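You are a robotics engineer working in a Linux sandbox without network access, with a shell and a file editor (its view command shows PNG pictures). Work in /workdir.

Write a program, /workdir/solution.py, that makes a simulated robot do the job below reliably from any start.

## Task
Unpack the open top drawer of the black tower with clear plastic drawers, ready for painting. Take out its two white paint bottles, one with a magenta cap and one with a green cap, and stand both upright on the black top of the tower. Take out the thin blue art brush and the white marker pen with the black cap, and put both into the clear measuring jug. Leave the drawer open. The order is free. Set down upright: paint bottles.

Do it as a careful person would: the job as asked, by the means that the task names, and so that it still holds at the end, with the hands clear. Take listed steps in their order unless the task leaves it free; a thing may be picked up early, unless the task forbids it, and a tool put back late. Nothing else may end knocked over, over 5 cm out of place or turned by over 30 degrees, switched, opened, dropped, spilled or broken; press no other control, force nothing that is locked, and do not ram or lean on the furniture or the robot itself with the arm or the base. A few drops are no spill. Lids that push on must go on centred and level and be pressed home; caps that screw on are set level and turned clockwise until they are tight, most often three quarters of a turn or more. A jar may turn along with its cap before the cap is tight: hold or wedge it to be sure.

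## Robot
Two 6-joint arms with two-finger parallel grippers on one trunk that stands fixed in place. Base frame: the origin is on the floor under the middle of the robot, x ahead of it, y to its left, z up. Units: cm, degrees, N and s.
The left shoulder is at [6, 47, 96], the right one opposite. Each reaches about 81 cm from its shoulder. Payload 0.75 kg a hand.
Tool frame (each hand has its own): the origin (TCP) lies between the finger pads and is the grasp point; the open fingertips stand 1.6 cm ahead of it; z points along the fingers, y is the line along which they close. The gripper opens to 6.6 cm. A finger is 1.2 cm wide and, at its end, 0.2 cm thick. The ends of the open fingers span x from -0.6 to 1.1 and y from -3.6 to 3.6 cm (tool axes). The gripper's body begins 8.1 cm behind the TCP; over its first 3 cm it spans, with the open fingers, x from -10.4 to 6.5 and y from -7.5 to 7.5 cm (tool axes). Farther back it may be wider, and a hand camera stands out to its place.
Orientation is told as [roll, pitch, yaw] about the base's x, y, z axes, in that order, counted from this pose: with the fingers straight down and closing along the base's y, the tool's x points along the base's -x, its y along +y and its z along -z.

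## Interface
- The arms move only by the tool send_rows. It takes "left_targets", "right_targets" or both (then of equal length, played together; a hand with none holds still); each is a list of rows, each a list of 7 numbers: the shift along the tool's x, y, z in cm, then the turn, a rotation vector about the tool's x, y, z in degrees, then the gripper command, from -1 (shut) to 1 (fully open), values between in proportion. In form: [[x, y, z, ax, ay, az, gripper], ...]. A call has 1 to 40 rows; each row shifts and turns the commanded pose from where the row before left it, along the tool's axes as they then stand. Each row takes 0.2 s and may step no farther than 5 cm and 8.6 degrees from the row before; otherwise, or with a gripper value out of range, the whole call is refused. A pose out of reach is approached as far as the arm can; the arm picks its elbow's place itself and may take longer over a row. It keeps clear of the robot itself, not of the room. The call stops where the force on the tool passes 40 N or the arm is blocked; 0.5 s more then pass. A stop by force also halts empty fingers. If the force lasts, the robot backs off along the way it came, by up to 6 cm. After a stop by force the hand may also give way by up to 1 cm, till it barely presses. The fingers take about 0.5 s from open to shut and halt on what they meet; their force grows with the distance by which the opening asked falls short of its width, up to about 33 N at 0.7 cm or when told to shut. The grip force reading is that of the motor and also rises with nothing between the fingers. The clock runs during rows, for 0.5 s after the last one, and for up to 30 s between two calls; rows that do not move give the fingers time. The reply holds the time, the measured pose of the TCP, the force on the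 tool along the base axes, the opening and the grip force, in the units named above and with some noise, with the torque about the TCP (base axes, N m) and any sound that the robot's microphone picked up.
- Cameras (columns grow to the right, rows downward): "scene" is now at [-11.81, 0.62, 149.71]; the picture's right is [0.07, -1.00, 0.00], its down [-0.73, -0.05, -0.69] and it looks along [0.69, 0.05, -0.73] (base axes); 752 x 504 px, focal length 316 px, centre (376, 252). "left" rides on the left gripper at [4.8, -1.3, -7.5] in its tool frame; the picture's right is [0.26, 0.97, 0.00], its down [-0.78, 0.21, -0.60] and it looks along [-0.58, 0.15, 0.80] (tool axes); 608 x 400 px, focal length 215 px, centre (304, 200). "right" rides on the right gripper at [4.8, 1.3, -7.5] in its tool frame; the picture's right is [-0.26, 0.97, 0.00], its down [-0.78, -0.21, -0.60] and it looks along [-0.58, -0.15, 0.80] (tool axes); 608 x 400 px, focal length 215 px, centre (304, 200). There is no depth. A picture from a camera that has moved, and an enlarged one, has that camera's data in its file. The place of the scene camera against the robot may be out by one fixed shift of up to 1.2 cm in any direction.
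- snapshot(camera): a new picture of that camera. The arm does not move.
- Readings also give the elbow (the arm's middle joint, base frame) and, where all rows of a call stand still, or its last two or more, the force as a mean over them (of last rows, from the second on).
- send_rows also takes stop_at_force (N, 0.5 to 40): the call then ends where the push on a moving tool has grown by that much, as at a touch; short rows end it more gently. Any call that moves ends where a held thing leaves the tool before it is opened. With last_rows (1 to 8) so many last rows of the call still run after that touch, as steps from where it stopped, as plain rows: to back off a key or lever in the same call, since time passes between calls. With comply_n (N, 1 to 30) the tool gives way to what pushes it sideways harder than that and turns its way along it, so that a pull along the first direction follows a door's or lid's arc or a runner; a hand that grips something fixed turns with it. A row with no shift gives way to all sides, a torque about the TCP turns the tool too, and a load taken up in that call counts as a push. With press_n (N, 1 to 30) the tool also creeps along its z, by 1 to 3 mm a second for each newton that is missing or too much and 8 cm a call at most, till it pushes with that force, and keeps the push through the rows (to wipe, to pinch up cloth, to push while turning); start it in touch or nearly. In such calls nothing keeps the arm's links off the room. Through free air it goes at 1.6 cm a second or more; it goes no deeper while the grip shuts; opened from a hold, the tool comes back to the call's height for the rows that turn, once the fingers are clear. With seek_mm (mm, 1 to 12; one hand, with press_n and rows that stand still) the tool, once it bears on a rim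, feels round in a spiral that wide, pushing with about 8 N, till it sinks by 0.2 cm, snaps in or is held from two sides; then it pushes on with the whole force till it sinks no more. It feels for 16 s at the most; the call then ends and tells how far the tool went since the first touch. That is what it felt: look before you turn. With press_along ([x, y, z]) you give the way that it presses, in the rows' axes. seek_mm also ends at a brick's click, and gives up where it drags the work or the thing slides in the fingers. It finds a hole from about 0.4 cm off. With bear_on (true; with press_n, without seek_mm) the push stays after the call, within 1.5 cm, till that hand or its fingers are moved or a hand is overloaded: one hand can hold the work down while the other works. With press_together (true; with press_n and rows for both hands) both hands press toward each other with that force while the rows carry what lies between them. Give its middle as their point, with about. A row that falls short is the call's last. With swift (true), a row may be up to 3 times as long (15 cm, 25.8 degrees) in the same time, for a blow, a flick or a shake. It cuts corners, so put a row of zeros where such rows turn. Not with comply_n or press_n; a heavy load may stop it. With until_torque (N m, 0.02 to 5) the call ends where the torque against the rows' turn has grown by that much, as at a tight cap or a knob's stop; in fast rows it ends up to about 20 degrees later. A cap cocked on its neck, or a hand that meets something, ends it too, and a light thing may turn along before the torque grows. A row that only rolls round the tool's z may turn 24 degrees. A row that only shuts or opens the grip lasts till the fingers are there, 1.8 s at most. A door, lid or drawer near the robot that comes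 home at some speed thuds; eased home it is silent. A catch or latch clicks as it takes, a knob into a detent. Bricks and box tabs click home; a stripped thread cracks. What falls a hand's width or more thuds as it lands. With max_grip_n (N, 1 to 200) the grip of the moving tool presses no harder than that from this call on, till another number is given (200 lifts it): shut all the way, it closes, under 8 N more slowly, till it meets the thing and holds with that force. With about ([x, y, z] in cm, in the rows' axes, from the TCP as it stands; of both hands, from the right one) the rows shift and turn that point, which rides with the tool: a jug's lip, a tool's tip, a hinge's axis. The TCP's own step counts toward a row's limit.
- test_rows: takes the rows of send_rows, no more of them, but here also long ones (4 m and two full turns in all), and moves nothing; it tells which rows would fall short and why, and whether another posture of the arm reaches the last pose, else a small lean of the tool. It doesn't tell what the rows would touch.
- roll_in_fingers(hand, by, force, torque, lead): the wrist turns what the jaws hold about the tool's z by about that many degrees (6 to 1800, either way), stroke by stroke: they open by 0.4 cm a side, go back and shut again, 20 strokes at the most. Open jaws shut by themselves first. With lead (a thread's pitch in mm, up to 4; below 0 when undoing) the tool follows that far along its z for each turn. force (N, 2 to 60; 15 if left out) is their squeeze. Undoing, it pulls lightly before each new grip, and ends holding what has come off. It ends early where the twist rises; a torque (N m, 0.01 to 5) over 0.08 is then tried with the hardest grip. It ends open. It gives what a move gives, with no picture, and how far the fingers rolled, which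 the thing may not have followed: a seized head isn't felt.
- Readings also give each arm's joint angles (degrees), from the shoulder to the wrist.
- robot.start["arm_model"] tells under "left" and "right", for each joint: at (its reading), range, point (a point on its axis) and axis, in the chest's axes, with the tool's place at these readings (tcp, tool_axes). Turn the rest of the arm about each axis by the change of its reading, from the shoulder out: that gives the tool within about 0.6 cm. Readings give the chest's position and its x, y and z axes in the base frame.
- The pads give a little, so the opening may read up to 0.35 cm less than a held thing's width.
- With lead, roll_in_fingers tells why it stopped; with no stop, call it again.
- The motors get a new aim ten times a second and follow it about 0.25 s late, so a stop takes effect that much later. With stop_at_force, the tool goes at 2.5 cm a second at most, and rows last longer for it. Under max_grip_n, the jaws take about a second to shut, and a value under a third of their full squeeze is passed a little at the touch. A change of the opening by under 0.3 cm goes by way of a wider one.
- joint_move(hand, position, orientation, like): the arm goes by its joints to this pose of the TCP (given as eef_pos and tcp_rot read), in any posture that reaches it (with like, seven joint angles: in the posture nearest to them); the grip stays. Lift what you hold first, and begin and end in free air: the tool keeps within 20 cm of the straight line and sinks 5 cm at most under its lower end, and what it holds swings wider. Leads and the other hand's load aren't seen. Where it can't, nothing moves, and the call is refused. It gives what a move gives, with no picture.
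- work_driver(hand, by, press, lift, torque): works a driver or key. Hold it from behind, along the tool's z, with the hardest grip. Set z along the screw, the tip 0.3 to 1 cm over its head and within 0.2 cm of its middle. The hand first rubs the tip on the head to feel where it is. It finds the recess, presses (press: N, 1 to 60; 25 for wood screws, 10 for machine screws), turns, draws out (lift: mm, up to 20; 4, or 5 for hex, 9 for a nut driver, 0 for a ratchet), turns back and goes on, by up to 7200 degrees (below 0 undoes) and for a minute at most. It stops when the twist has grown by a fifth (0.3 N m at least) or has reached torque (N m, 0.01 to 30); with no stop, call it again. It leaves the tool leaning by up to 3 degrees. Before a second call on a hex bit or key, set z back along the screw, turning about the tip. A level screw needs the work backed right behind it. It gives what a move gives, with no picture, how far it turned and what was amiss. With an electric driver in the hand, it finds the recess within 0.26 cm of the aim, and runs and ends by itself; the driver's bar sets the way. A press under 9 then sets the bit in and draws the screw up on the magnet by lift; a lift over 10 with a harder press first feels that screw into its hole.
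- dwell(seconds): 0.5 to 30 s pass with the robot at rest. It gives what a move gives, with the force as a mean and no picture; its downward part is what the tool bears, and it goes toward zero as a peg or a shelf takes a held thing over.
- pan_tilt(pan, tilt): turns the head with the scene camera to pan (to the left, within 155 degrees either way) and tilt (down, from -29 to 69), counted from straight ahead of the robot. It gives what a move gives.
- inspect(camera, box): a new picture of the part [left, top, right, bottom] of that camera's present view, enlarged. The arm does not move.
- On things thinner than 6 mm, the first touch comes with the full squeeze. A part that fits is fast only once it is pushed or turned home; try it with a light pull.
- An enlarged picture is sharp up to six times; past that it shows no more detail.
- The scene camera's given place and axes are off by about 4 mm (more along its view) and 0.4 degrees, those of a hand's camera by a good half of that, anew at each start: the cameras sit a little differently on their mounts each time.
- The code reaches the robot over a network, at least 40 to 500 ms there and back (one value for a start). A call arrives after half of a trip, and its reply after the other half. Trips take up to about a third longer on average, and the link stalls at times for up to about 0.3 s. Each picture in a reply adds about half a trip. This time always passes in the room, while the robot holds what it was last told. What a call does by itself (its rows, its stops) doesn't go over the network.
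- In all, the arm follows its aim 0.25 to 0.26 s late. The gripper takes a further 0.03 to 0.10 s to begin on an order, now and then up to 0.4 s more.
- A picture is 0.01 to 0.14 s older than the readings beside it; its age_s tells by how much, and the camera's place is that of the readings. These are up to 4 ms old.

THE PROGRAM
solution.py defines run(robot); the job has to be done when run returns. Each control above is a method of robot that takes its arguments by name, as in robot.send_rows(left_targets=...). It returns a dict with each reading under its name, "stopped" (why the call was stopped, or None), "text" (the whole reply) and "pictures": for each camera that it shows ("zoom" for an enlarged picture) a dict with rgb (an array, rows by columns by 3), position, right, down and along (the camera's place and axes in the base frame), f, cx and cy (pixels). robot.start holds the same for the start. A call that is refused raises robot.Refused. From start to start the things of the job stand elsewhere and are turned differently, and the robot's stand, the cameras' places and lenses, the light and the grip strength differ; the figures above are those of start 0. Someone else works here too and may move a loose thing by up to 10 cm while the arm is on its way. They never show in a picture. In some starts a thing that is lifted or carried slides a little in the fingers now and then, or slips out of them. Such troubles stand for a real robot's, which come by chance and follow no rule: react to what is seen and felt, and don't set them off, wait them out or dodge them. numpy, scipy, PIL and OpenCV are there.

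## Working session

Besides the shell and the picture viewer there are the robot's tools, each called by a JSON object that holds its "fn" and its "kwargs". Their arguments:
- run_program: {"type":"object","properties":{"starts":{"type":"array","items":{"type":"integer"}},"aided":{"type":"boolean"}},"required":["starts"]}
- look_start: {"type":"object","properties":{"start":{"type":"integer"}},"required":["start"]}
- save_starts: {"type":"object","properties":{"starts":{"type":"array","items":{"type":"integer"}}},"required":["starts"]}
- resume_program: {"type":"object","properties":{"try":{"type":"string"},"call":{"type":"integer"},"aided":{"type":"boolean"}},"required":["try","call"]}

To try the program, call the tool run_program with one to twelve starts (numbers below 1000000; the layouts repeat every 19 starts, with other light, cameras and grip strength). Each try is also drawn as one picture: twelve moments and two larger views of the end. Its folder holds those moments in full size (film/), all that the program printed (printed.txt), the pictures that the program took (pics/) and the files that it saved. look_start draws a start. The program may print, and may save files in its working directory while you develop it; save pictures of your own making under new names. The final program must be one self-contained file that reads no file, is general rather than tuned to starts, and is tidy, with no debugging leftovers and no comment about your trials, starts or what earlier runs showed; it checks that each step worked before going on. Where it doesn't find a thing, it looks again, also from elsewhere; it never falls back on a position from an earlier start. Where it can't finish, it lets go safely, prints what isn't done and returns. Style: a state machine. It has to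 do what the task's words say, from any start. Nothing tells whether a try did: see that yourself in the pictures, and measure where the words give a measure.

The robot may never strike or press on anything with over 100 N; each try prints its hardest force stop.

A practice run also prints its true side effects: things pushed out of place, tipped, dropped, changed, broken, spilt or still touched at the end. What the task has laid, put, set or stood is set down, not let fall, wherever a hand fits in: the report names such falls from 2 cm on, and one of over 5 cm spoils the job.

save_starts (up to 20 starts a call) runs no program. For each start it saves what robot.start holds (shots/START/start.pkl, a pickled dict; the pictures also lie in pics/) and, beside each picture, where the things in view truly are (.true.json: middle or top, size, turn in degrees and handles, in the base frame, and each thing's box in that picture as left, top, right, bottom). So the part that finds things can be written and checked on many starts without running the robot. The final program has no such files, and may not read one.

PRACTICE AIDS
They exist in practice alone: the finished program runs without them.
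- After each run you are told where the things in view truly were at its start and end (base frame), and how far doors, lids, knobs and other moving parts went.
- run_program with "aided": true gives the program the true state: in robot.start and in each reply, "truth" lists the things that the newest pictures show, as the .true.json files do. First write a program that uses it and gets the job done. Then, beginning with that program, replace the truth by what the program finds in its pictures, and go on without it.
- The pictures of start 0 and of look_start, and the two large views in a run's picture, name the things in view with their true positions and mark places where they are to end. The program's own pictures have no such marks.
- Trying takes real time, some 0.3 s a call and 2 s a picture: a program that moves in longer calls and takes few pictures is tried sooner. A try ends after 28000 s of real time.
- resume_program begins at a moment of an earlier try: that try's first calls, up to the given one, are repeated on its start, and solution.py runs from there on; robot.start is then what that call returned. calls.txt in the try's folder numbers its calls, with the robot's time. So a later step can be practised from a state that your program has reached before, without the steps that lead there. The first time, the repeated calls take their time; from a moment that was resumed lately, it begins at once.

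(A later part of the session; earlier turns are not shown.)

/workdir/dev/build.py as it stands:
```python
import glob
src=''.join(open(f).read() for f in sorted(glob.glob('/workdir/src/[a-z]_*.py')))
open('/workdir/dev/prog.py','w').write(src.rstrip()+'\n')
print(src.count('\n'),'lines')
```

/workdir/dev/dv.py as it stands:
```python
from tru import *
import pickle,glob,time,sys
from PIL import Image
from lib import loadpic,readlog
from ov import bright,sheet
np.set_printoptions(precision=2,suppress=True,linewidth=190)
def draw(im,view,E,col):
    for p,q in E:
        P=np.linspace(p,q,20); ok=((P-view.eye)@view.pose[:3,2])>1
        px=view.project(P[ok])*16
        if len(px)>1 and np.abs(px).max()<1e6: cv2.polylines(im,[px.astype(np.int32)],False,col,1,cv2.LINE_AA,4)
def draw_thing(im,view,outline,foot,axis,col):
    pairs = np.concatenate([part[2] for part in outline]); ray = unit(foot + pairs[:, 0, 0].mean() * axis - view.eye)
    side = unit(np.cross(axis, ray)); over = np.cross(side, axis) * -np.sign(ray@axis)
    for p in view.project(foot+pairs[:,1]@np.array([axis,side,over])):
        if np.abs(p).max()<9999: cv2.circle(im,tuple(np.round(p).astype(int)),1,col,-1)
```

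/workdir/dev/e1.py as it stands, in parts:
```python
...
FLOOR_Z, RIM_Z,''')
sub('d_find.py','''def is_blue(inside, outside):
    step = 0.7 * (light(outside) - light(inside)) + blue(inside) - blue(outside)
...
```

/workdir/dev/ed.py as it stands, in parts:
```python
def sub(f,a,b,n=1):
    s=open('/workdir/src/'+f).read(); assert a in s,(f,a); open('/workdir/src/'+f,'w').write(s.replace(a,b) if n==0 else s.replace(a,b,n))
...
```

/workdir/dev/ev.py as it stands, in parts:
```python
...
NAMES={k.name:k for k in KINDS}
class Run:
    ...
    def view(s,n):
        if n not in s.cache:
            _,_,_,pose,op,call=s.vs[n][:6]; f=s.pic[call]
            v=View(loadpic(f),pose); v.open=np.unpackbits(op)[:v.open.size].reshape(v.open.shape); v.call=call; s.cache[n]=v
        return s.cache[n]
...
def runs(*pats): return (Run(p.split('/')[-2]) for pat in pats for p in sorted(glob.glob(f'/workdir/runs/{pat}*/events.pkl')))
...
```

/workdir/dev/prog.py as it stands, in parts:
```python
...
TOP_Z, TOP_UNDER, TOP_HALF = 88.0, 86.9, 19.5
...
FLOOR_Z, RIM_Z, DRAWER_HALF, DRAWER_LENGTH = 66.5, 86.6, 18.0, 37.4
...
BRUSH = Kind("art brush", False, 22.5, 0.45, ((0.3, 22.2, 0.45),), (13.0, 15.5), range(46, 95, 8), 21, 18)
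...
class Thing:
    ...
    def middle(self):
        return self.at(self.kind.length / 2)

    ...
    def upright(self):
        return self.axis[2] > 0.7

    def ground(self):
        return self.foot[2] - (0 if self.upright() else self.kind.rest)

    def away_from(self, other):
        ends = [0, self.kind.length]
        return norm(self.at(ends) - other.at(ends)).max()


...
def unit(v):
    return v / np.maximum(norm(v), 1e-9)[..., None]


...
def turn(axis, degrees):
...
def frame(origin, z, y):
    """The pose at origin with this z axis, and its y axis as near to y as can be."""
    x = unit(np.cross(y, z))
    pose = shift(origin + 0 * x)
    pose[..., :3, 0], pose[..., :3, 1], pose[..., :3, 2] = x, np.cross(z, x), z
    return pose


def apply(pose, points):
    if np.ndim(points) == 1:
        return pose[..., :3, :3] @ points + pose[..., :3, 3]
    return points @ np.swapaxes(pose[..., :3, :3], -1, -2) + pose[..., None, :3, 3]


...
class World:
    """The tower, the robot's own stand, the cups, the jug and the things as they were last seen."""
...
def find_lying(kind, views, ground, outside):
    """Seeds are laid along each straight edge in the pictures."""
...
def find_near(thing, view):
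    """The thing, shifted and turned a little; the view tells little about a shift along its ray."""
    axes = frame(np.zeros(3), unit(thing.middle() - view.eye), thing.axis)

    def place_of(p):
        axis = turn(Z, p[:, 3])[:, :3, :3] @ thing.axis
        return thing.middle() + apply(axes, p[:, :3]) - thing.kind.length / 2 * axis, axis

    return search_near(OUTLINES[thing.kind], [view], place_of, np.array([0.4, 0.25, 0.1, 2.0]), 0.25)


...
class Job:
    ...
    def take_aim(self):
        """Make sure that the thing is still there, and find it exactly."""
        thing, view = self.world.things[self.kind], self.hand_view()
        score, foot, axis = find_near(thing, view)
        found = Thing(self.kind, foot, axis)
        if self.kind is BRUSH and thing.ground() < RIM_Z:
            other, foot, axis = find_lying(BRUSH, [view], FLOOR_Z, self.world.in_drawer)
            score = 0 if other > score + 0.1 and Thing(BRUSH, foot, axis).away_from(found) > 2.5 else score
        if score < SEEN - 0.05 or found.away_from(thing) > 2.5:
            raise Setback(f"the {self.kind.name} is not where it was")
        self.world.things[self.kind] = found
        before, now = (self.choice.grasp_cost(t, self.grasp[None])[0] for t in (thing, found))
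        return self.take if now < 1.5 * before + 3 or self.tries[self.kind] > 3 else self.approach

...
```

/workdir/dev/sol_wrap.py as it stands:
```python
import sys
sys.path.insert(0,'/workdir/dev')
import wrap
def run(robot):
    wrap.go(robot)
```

```bash
cd /workdir; cp -r src src_v7; cat dev/wrap.py; cat dev/t_near.py; cat dev/tr.sh; ls runs | tail -30
```

```text
"""Development wrapper: logs calls, states, detections and views."""
import os; os.environ['OMP_NUM_THREADS']='1'
import pickle,time,functools,numpy as np,prog
from lib import Rec
np.set_printoptions(precision=2,suppress=True,linewidth=200)
def go(robot,entry=None):
    robot=Rec(robot); out=open('trace.txt','w'); ev=open('events.pkl','wb'); views=[]
    def say(*a): print(f'[{robot._n}]',*a,file=out,flush=True)
    def event(*a): pickle.dump((robot._n,)+a,ev); ev.flush()
    J=prog.Job; job=J(robot); prog.print=lambda *a:(print(*a),say('PRINT',*a))
    def vid(v):
        v=getattr(v,'orig',v)
        if not hasattr(v,'n'):
            v.n=len(views); views.append(1); event('view',v.n,v.pose,np.packbits(v.open),getattr(v,'call',None))
        return v.n
    oi=prog.View.__init__
    def init(s,*a): oi(s,*a); s.call=robot._n; s.orig=s
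    prog.View.__init__=init
    def state(name):
        f=getattr(J,name)
        @functools.wraps(f)
        def g(s):
            t=time.process_time(); say('==',name,s.kind and s.kind.name)
            try: return f(s)
            finally:
                if s.world:
                    event('state',name,s.kind and s.kind.name,{k.name:(t.foot,t.axis) for k,t in s.world.things.items()},s.world.jug,s.world.handles,s.held and (s.held.foot,s.held.axis),s.hand.tool,s.arm.errors,s.arm.base)
                    say('   end',name,'tcp',s.hand.tool[:3,3],'q',s.hand.q,'gap',s.hand.gap,'front',s.world.front,'cpu %.1f'%(time.process_time()-t),*(['held',s.held.foot,s.held.axis] if s.held else []))
        setattr(J,name,g)
    for n in [n for n in 'locate turn_head learn_arm survey approach take_aim take carry check_load set_down lay_down release recover give_up finish withdraw slide_drawer'.split() if hasattr(J,n)]: state(n)
    def finder(name):
        f=getattr(prog,name)
        def g(*a,**k):
            r=f(*a,**k); vs=([x for x in a if isinstance(x,list) and x and isinstance(x[0],prog.View)]+[[a[-1]]])[0]
            k0=a[0]; nm=getattr(getattr(k0,'kind',k0),'name',None) or ([k.name for k,o in prog.OUTLINES.items() if o is k0]+['cup' if k0 is prog.CUP_OUTLINE else 'jug'])[0]
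            ids=[vid(v) for v in vs]; gr=[x for x in a if isinstance(x,float)]
            if not(name=='find_upright' and nm=='jug'):
                say('  ',name,nm[:7],*gr,ids,'%.2f'%r[0],*r[1:]); event('find',name,nm,ids,r,gr)
            return r
        setattr(prog,name,g)
    for n in 'find_upright find_lying find_near find_held find_in_jug find_jug'.split(): finder(n)
    oc=prog.calibrate
    def cal(arm,view,q,*a):
        b=arm.tool(q); r=oc(arm,view,q,*a); say('   calibrate %.1f'%r,prog.untwist(prog.inv(b)@arm.tool(q))); return r
    prog.calibrate=cal
    for n in ('best_grasp','best_put','best_detour'):
        def mk(n,f):
            def g(s,*a): r=f(s,*a); say('  ',n,r[0],'cost %.1f'%r[-1]); return r
            return g
        setattr(prog.Choice,n,mk(n,getattr(prog.Choice,n)))
    of=prog.Hand.follow
    def fol(s,path):
        try: of(s,path)
        finally: event('follow',path[0],path[-1],s.q,s.lead,job.held is not None and job.kind.bottle,len(path))
    prog.Hand.follow=fol
    ot=prog.Hand.touch_down
    def td(s,*a):
        z=s.tool[2,3]; r=ot(s,*a); say('   touch',r,'from %.2f to %.2f'%(z,s.tool[2,3]),'tips %.2f'%prog.apply(s.tool,np.array([[x,y*(s.gap/2+.2),1.6] for x in(-.2,.5) for y in (-1,1)]))[:,2].min(),*(['foot',prog.apply(s.tool,job.held.foot)] if job.held else [])); return r
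    prog.Hand.touch_down=td
    job.run()
import os; os.environ['OMP_NUM_THREADS']='1'
from ev import *
import prog
from multiprocessing import Pool
cv2.setNumThreads(1)
def one(a):
    run,e,st,opts,other=a
    for k,v in opts.items(): setattr(prog,k,v)
    R=Run(run); call,_,name,nm,ids,r=e[:6]; k=NAMES[nm]; vs=[R.view(i) for i in ids]; T=truth_at(R,call)[0][k]; tag=f'{run[:3]}{run[9:]}:{ids[0]}'
    if name=='find_near':
        t=Thing(k,*st[4][nm]); s,f,ax=find_near(t,vs); o=Run(other[0]).view(other[1]); o.pose=vs[0].pose; fs=find_near(t,[o])[0]; p=t
    else:
        tool=[x for x in R.ev if x[1]=='state' and x[0]>=call and x[2]=='check_load'][0][8]; h=Thing(k,*st[7]); s,f,ax=find_held(h,tool,vs); fs=0; p=h.moved(tool)
    g=Thing(k,f,ax); ends=np.array([0,k.length]) if T.sure else np.array([k.length/2])
    return (name,nm[:3] if not k.bottle else 'bot',s,fs,norm(g.at(ends)-T.at(ends)).max(),norm(p.at(ends)-T.at(ends)).max(),tag,(g.at(ends)-T.at(ends)))
if __name__=='__main__':
    jobs=[]; opts=dict((a.split('=')[0],eval(a.split('=')[1])) for a in sys.argv[1:] if '=' in a); RS=runs(*[a for a in sys.argv[1:] if '=' not in a])
    near=[(R.run,e[4][0],e[3]) for R in RS for e in R.ev if e[1]=='find' and e[2]=='find_near']
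    for R in RS:
        for e in R.ev:
            if e[1]=='state': st=e
            if e[1]=='find' and e[2] in('find_near','find_held'):
                c=[x for x in near if x[2]!=e[3]]; jobs.append((R.run,e,st,opts,c[RNG.integers(len(c))]))
    res=Pool(2).map(one,jobs,1); pickle.dump(res,open('/tmp/near.pkl','wb'))
    for key in sorted({r[:2] for r in res}):
        L=[r for r in res if r[:2]==key]; A=np.array([r[2:6] for r in L])
        print(*key,len(L),"true",np.percentile(A[:,0],[0,10,50]),'false',np.percentile(A[:,1],[50,90,100]),'err',np.percentile(A[:,2],[50,90]),'prior',np.percentile(A[:,3],[50,90]))
        print('     worst',' '.join('%s %.1f/%.1f(%.2f)'%(r[6],r[4],r[5],r[2]) for r in sorted(L,key=lambda r:-r[4])[:6]))
#!/bin/bash
grep -v "calibrate\|find_jug\|find_in_jug\|find_upright\|marker\|art bru\|88.0 \[" ../runs/$1*/trace.txt | cut -c1-190
024_start221
024_start222
024_start224
025_start213
025_start214
025_start229
026_start213
027_start230
027_start231
027_start232
027_start233
027_start234
027_start235
027_start236
027_start237
027_start238
027_start239
027_start240
027_start241
028_start240
029_start0
029_start1
029_start2
029_start3
030_start0
030_start13
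030_start16
030_start5
030_start7
030_start9
```

View /workdir/v/a.png

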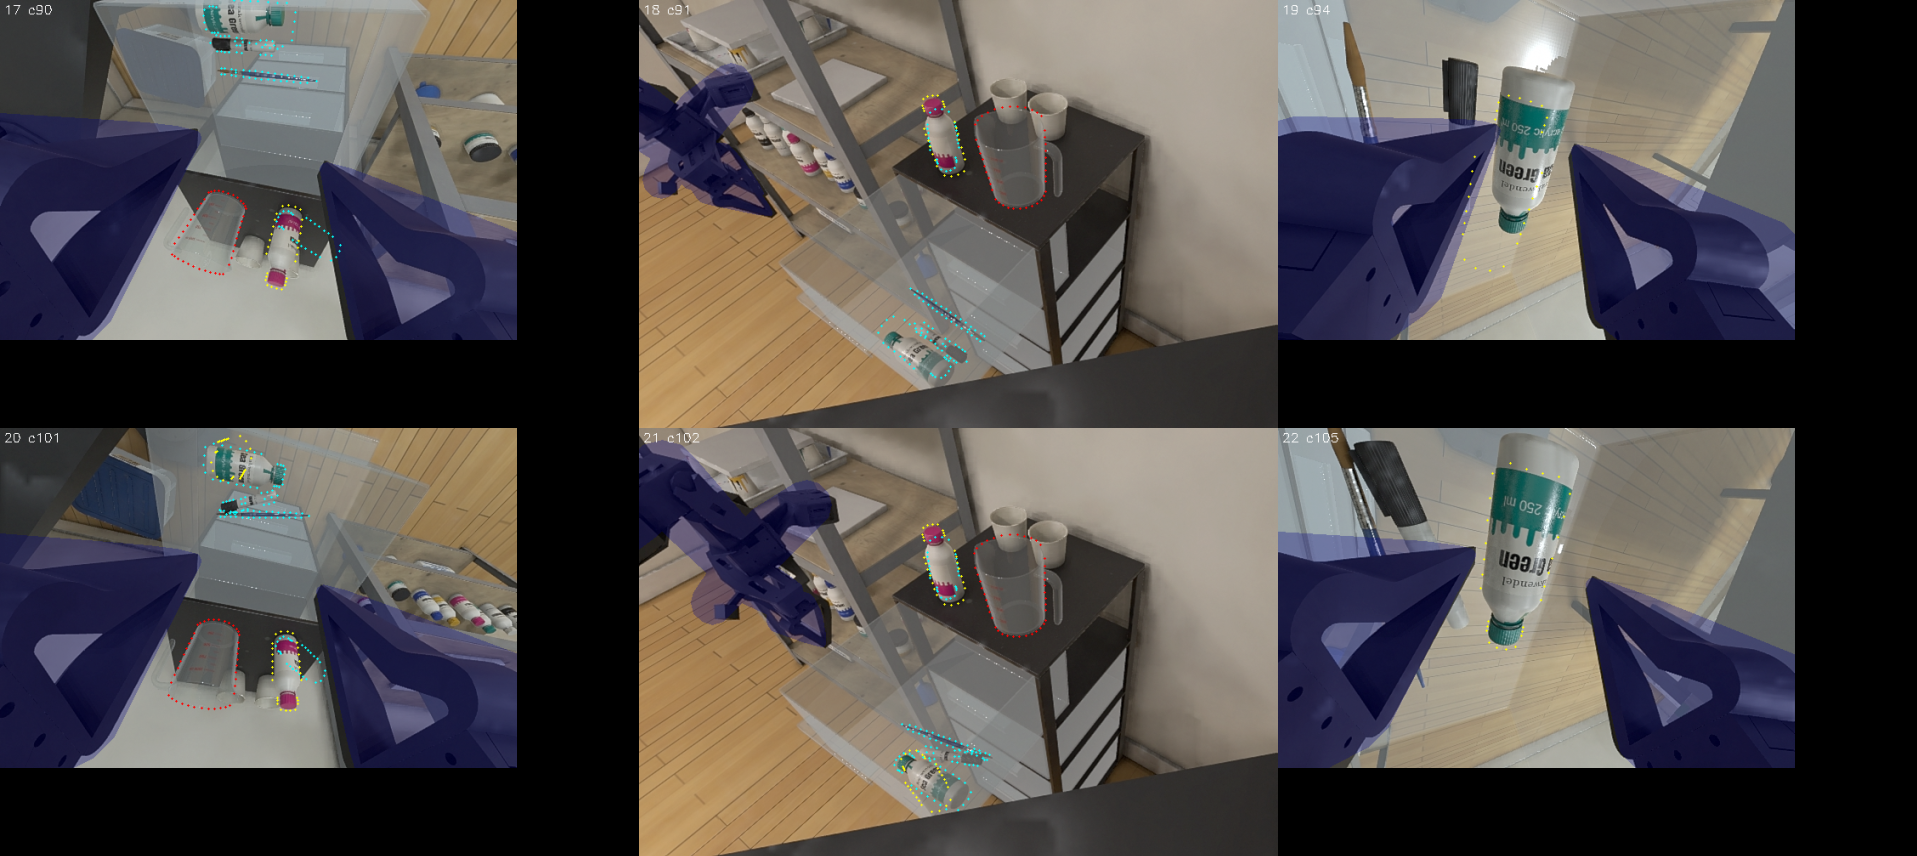

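```bash
cd /workdir/dev; cat ev.py | head -60; cat > t_aim.py <<'EOF'
import os; os.environ['OMP_NUM_THREADS']='1'
from ev import *
import prog
from multiprocessing import Pool
cv2.setNumThreads(1)
def one(a):
    run,e,st=a
    R=Run(run); call,_,name,nm,ids,r=e[:6]; k=NAMES[nm]; v=R.view(ids[0])
    t=Thing(k,*st[4][nm])
    if t.upright() or t.ground()>RIM_Z: return None
    s,f,ax=find_near(t,v); g=Thing(k,f,ax)
    w=World(None,47.2)
    o,f2,ax2=find_lying(k,[v],FLOOR_Z,w.in_drawer)
    d=Thing(k,f2,ax2).away_from(g) if f2 is not None else -1
    return (nm[:3] if not k.bottle else 'bot',run,ids[0],s,o,d,g.middle()[2]-FLOOR_Z-k.rest,g.away_from(t))
if __name__=='__main__':
    jobs=[]
    for R in runs(*sys.argv[1:]):
        for e in R.ev:
            if e[1]=='state': st=e
            if e[1]=='find' and e[2]=='find_near': jobs.append((R.run,e,st))
    res=[r for r in Pool(2).map(one,jobs,1) if r]
    for key in ('bot','mar','art'):
        L=[r for r in res if r[0]==key]
        if not L: continue
        print(key,len(L),'dz pct',np.percentile([r[6] for r in L],[0,5,25,50,75,95,100]))
        for r in L:
            if key=='bot' or abs(r[6])>0.5 or (r[4]>r[3]+0.05 and r[5]>2.5): print('  ',r[1],r[2],'near %.2f other %.2f apart %.1f dz %.2f moved %.1f'%r[3:])
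EOF
time python3 t_aim.py 024 025 027 028 029 030
```

```text
from dv import *
import os
NAMES={k.name:k for k in KINDS}
class Run:
    def __init__(s,run):
        if not os.path.isdir(f'/workdir/runs/{run}'): run=os.path.basename(glob.glob(f'/workdir/runs/{run}*')[0])
        s.run=run; s.start=int(run.split('start')[1].split('_')[0]); s.ev=[]; f=open(f'/workdir/runs/{run}/events.pkl','rb')
        while True:
            try: s.ev.append(pickle.load(f))
            except EOFError: break
        s.log=readlog(run); s.B=base_of(s.start); s.vs={e[2]:e for e in s.ev if e[1]=='view'}; s.cache={}
        s.pic=dict(zip([l[0] for l in s.log if l[1] in('inspect','snapshot')],sorted([f for f in glob.glob(f'/workdir/runs/{run}/pics/*.png') if '/000_' not in f],key=lambda f:int(os.path.basename(f).split('_')[0]))))
    def view(s,n):
        if n not in s.cache:
            _,_,_,pose,op,call=s.vs[n][:6]; f=s.pic[call]
            v=View(loadpic(f),pose); v.open=np.unpackbits(op)[:v.open.size].reshape(v.open.shape); v.call=call; s.cache[n]=v
        return s.cache[n]
    def raw(s,call):
        "latest truth entries up to call, in the tower frame"
        out={}
        for n,_,_,r in s.log:
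            if n>call: break
            for t in r.get('truth') or []: out[t['name']]=(n,t)
        return out
    def truth(s,call): return from_truth([t for n,t in s.raw(call).values()],s.B)
def show(run,ids,out='/workdir/v/a.png',cols=2,least=.5,scale=1,marks=True):
    R=Run(run); ims=[]
    for n in ids:
        v=R.view(n); im=bright(v.rgb,.8)
        if marks: im[v.open==0]=im[v.open==0]*.7+np.array([0,0,40])
        for e in R.ev:
            if marks and e[1]=='find' and n in e[4] and e[5][0]>least and e[5][1] is not None:
                if e[3] in('jug','cup'): draw_thing(im,v,JUG_OUTLINE if e[3]=='jug' else CUP_OUTLINE,e[5][1],UP,(255,0,0))
                else: draw_thing(im,v,OUTLINES[NAMES[e[3]]],e[5][1],e[5][2],(0,255,255) if e[2]=='find_lying' else (255,255,0))
        cv2.putText(im,f'{n} c{v.call}',(4,16),0,.5,(255,255,255)); ims.append(cv2.resize(im,None,fx=scale,fy=scale,interpolation=cv2.INTER_AREA if scale<1 else cv2.INTER_CUBIC))
    sheet(ims,cols,out)
def truth_at(R,call):
    "things (any pose), jug, cups as last seen up to this call"
    T={};jug=None;cups=[]
    for n,_,_,r in R.log:
        if n>call: break
        L=r.get('truth') or []; C={}
        for t in L:
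            if 'centre' in t: C.setdefault(t['name'],[]).append((apply(R.B,np.array(t['centre'],float)),t))
        for name,l in C.items():
            c,t=l[0]; d=R.B[:3,:3]@polar(1,t.get('yaw',0))
            if 'paint bottle' in name:
                k=MAGENTA if 'magenta' in name else GREEN; lids=[x for x,_ in C.get('lid',[]) if abs(norm(x-c)-6.9)<.4]
                a=UP if t['tilt']<2 or not lids else unit(lids[0]-c); T[k]=Thing(k,c-7.4*a,a); T[k].sure=t['tilt']<2 or bool(lids); T[k].n=n
            elif name=='marker pen':
                cap=C.get('marker cap'); a=unit(cap[0][0]-c) if cap else np.cross(UP,d); T[MARKER]=Thing(MARKER,c-5.95*a,a); T[MARKER].sure=bool(cap) or abs(t['tilt']-90)<3; T[MARKER].n=n
            elif 'brush' in name: 
                lo,hi=t['foot_top_z']; el=0 if hi-lo<1.3 else np.arcsin(min((hi-lo-.15)/22.5,1)); a=d*np.cos(el)+UP*np.sin(el)
                T[BRUSH]=Thing(BRUSH,c-11.25*a,a); T[BRUSH].sure=el==0; T[BRUSH].n=n; T[BRUSH].other=Thing(BRUSH,c-11.25*a*[1,1,-1],a*[1,1,-1])
            elif 'jug' in name: jug=(np.r_[(c-1.5*d)[:2],88.],np.degrees(np.arctan2(d[1],d[0]))%360)
            elif 'cup' in name and len(l)>=len(cups): cups=[np.r_[x[:2],88.] for x,_ in l]
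    return T,jug,cups
def runs(*pats): return (Run(p.split('/')[-2]) for pat in pats for p in sorted(glob.glob(f'/workdir/runs/{pat}*/events.pkl')))
if __name__=='__main__':
    show(sys.argv[1],[int(x) for x in sys.argv[2].split(',')],marks='raw' not in sys.argv,cols=3 if '3' in sys.argv[3:] else 2)
bot 33 dz pct [-0.87 -0.21 -0.12 -0.01  0.07  0.54  0.76]
   025_start213 8 near 0.38 other 0.43 apart 3.2 dz 0.76 moved 2.5
   025_start213 16 near 0.38 other 0.48 apart 3.1 dz 0.66 moved 2.1
   029_start0 6 near 0.84 other 0.84 apart 0.2 dz 0.07 moved 0.5
   029_start0 42 near 0.59 other 0.56 apart 28.4 dz 0.01 moved 0.6
   029_start0 45 near 0.65 other 0.64 apart 0.2 dz -0.16 moved 0.8
   029_start2 8 near 0.94 other 0.94 apart 0.1 dz 0.08 moved 0.4
   029_start2 11 near 0.85 other 0.85 apart 0.2 dz 0.13 moved 0.5
   029_start3 6 near 0.54 other 0.53 apart 0.3 dz -0.22 moved 0.7
   029_start3 18 near 0.81 other 0.69 apart 0.2 dz -0.12 moved 0.2
   029_start3 23 near 0.61 other 0.61 apart 0.1 dz -0.11 moved 0.6
   030_start0 6 near 0.73 other 0.72 apart 0.2 dz -0.13 moved 1.4
   030_start13 6 near 0.76 other 0.66 apart 0.6 dz -0.09 moved 0.3
   030_start13 9 near 0.60 other 0.49 apart 15.4 dz -0.20 moved 0.4
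   030_start13 21 near 0.96 other 0.95 apart 0.2 dz 0.13 moved 0.4
   030_start16 6 near 0.69 other 0.60 apart 28.5 dz -0.08 moved 0.6
   030_start16 9 near 0.53 other 0.52 apart 0.0 dz -0.00 moved 0.4
   030_start16 12 near 0.60 other 0.60 apart 0.1 dz 0.05 moved 0.3
   030_start16 24 near 0.79 other 0.67 apart 0.2 dz -0.15 moved 0.3
   030_start16 27 near 0.68 other 0.65 apart 0.4 dz -0.01 moved 0.4
   030_start5 6 near 0.61 other 0.61 apart 0.1 dz -0.12 moved 0.3
   030_start5 18 near 0.81 other 0.69 apart 0.4 dz 0.11 moved 0.7
   030_start5 21 near 0.58 other 0.59 apart 16.3 dz 0.01 moved 0.4
   030_start7 6 near 0.55 other 0.46 apart 0.4 dz -0.03 moved 0.6
   030_start7 9 near 0.71 other 0.69 apart 0.0 dz -0.02 moved 0.4
   030_start7 21 near 0.87 other 0.88 apart 0.2 dz -0.10 moved 0.3
   030_start7 24 near 0.66 other 0.64 apart 0.1 dz 0.05 moved 0.3
   030_start7 27 near 0.71 other 0.71 apart 0.0 dz 0.02 moved 0.3
   030_start9 6 near 0.80 other 0.82 apart 0.3 dz 0.29 moved 0.5
   030_start9 9 near 0.88 other 0.84 apart 0.1 dz 0.02 moved 0.1
   030_start9 19 near 0.62 other 0.67 apart 17.8 dz 0.46 moved 1.0
   030_start9 22 near 0.66 other 0.62 apart 0.2 dz -0.18 moved 0.3
   030_start9 23 near 0.78 other 0.64 apart 1.4 dz -0.87 moved 0.2
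   030_start9 26 near 0.69 other 0.65 apart 0.2 dz -0.12 moved 0.3
mar 32 dz pct [-0.1  -0.06  0.11  0.16  0.24  0.47  0.5 ]
   024_start213 76 near 0.84 other 0.85 apart 0.6 dz 0.50 moved 1.1
art 50 dz pct [-0.71 -0.36 -0.19 -0.05  0.02  0.31  2.47]
   024_start215 29 near 0.26 other 0.97 apart 9.9 dz -0.21 moved 3.0
   024_start220 34 near 0.86 other 0.86 apart 0.7 dz -0.54 moved 0.7
   027_start230 26 near 0.44 other 0.97 apart 2.7 dz 0.64 moved 6.5
   027_start232 26 near 0.35 other 0.51 apart 4.5 dz 2.47 moved 6.6
   027_start236 29 near 0.89 other 0.89 apart 0.8 dz -0.71 moved 0.9
   027_start238 26 near 0.52 other 0.99 apart 8.0 dz 0.05 moved 1.1
real	0m39.461s
user	1m8.226s
sys	0m6.436s
```

```bash
cd /workdir/dev; python3 - <<'EOF'
from ed import *
sub('d_find','''    axes = frame(np.zeros(3), unit(thing.middle() - view.eye), thing.axis)

    def place_of(p):
        axis = turn(Z, p[:, 3])[:, :3, :3] @ thing.axis
        return thing.middle() + apply(axes, p[:, :3]) - thing.kind.length / 2 * axis, axis
''','''    ray = unit(thing.middle() - view.eye)
    axes, level = frame(np.zeros(3), ray, thing.axis), (FLOOR_Z if thing.ground() < RIM_Z else TOP_Z) + thing.kind.rest

    def place_of(p):
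        middle, axis = thing.middle() + apply(axes, p[:, :3]), turn(Z, p[:, 3])[:, :3, :3] @ thing.axis
        if not thing.upright():     # it lies on the ground, which tells the rest
            middle += ray * (np.clip(middle[:, 2:], level - 0.3, level + 0.3) - middle[:, 2:]) / min(ray[2], -0.3)
        return middle - thing.kind.length / 2 * axis, axis
''')
sub('f_job','''        if self.kind is BRUSH and thing.ground() < RIM_Z:
            other, foot, axis = find_lying(BRUSH, [view], FLOOR_Z, self.world.in_drawer)
            score = 0 if other > score + 0.1 and Thing(BRUSH, foot, axis).away_from(found) > 2.5 else score
''','''        if not thing.upright() and thing.ground() < RIM_Z:
            other, foot, axis = find_lying(self.kind, [view], FLOOR_Z, self.world.in_drawer)
            score = 0 if other > score + 0.04 and Thing(self.kind, foot, axis).away_from(found) > 2.5 else score
''')
EOF
cat ed.py; python3 build.py; sed -i 's/r\[4\]>r\[3\]+0.05/r[4]>r[3]+0.02/; s/if key==.bot. or abs/if abs/' t_aim.py; time python3 t_aim.py 017 018 019 02 030
```

```text
def sub(f,a,b,n=1):
    s=open('/workdir/src/'+f).read(); assert a in s,(f,a); open('/workdir/src/'+f,'w').write(s.replace(a,b) if n==0 else s.replace(a,b,n))
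def between(f,a,b,new):
    s=open('/workdir/src/'+f).read(); i=s.index(a); j=s.index(b,i) if b else len(s); open('/workdir/src/'+f,'w').write(s[:i]+new+s[j:])
1680 lines
bot 33 dz pct [-0.91 -0.18 -0.12 -0.03  0.05  0.58  0.82]
   025_start213 8 near 0.38 other 0.43 apart 3.0 dz 0.74 moved 2.7
   025_start213 16 near 0.40 other 0.48 apart 1.4 dz 0.82 moved 2.5
   029_start3 6 near 0.53 other 0.57 apart 17.0 dz -0.01 moved 0.5
   030_start9 19 near 0.62 other 0.67 apart 17.8 dz 0.47 moved 1.0
   030_start9 23 near 0.77 other 0.64 apart 1.5 dz -0.91 moved 0.2
mar 82 dz pct [-0.29 -0.12  0.07  0.16  0.21  0.42  0.48]
art 121 dz pct [-2.42 -0.41 -0.18 -0.06  0.01  0.3   4.99]
   017_start26 29 near 0.24 other 0.77 apart 9.9 dz -0.12 moved 0.7
   017_start30 29 near 0.26 other 0.77 apart 9.3 dz 1.04 moved 3.0
   017_start46 26 near 0.71 other 0.85 apart 2.9 dz -2.42 moved 5.6
   017_start51 29 near 0.26 other 0.70 apart 12.0 dz 0.55 moved 1.7
   017_start68 26 near 0.28 other 0.51 apart 15.4 dz 0.71 moved 2.4
   021_start49 26 near 0.52 other 0.41 apart 3.4 dz -2.24 moved 6.4
   023_start207 28 near 0.50 other 0.44 apart 6.7 dz -1.47 moved 7.4
   024_start215 29 near 0.26 other 0.97 apart 9.9 dz -0.21 moved 3.0
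   024_start220 34 near 0.86 other 0.86 apart 0.7 dz -0.59 moved 0.7
   027_start230 26 near 0.24 other 0.97 apart 9.8 dz 4.99 moved 8.5
   027_start232 26 near 0.35 other 0.51 apart 4.7 dz 3.12 moved 6.3
   027_start236 29 near 0.89 other 0.89 apart 0.7 dz -0.56 moved 0.8
   027_start238 26 near 0.52 other 0.99 apart 8.0 dz -0.07 moved 1.1Traceback (most recent call last):
  File "<stdin>", line 2, in <module>
  File "/workdir/dev/ed.py", line 2, in sub
    s=open('/workdir/src/'+f).read(); assert a in s,(f,a); open('/workdir/src/'+f,'w').write(s.replace(a,b) if n==0 else s.replace(a,b,n))
      ~~~~^^^^^^^^^^^^^^^^^^^
FileNotFoundError: [Errno 2] No such file or directory: '/workdir/src/d_find'

real	1m11.738s
user	2m9.988s
sys	0m6.921s
```

```bash
cd /workdir/dev; python3 - <<'EOF'
from ed import *
sub('d_find.py','''    axes = frame(np.zeros(3), unit(thing.middle() - view.eye), thing.axis)

    def place_of(p):
        axis = turn(Z, p[:, 3])[:, :3, :3] @ thing.axis
        return thing.middle() + apply(axes, p[:, :3]) - thing.kind.length / 2 * axis, axis
''','''    ray = unit(thing.middle() - view.eye)
    axes, level = frame(np.zeros(3), ray, thing.axis), (FLOOR_Z if thing.ground() < RIM_Z else TOP_Z) + thing.kind.rest

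    def place_of(p):
        middle, axis = thing.middle() + apply(axes, p[:, :3]), turn(Z, p[:, 3])[:, :3, :3] @ thing.axis
        if not thing.upright():     # the ground that it lies on tells that
            middle += ray * (np.clip(middle[:, 2:], level - 0.3, level + 0.3) - middle[:, 2:]) / min(ray[2], -0.3)
        return middle - thing.kind.length / 2 * axis, axis
''')
EOF
python3 build.py; time python3 t_aim.py 017 018 019 02 030
```

```text
1683 lines
bot 33 dz pct [-0.3  -0.22 -0.11 -0.04  0.08  0.3   0.3 ]
   025_start213 8 near 0.38 other 0.43 apart 5.8 dz 0.30 moved 2.3
   025_start213 16 near 0.38 other 0.48 apart 2.6 dz 0.30 moved 2.4
   029_start3 6 near 0.54 other 0.58 apart 16.9 dz -0.11 moved 0.6
   030_start9 19 near 0.62 other 0.67 apart 17.8 dz 0.30 moved 1.3
mar 82 dz pct [-0.3  -0.12  0.06  0.16  0.22  0.3   0.3 ]
art 121 dz pct [-0.3  -0.3  -0.18 -0.04  0.03  0.3   0.3 ]
   017_start26 29 near 0.46 other 0.77 apart 3.2 dz 0.30 moved 6.3
   017_start30 29 near 0.26 other 0.77 apart 9.2 dz 0.30 moved 3.1
   017_start51 29 near 0.26 other 0.70 apart 12.1 dz 0.30 moved 1.7
   017_start68 26 near 0.28 other 0.51 apart 15.7 dz 0.30 moved 2.5
   024_start215 29 near 0.57 other 0.97 apart 2.8 dz 0.30 moved 5.9
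   027_start230 26 near 0.23 other 0.97 apart 6.2 dz 0.30 moved 8.0
   027_start232 26 near 0.39 other 0.51 apart 3.9 dz 0.30 moved 7.7
   027_start238 26 near 0.52 other 0.99 apart 8.1 dz -0.00 moved 1.1
real	1m29.657s
user	2m41.468s
sys	0m11.792s
```

```bash
cd /workdir; cp dev/sol_wrap.py solution.py
```

```text
(no output)
```

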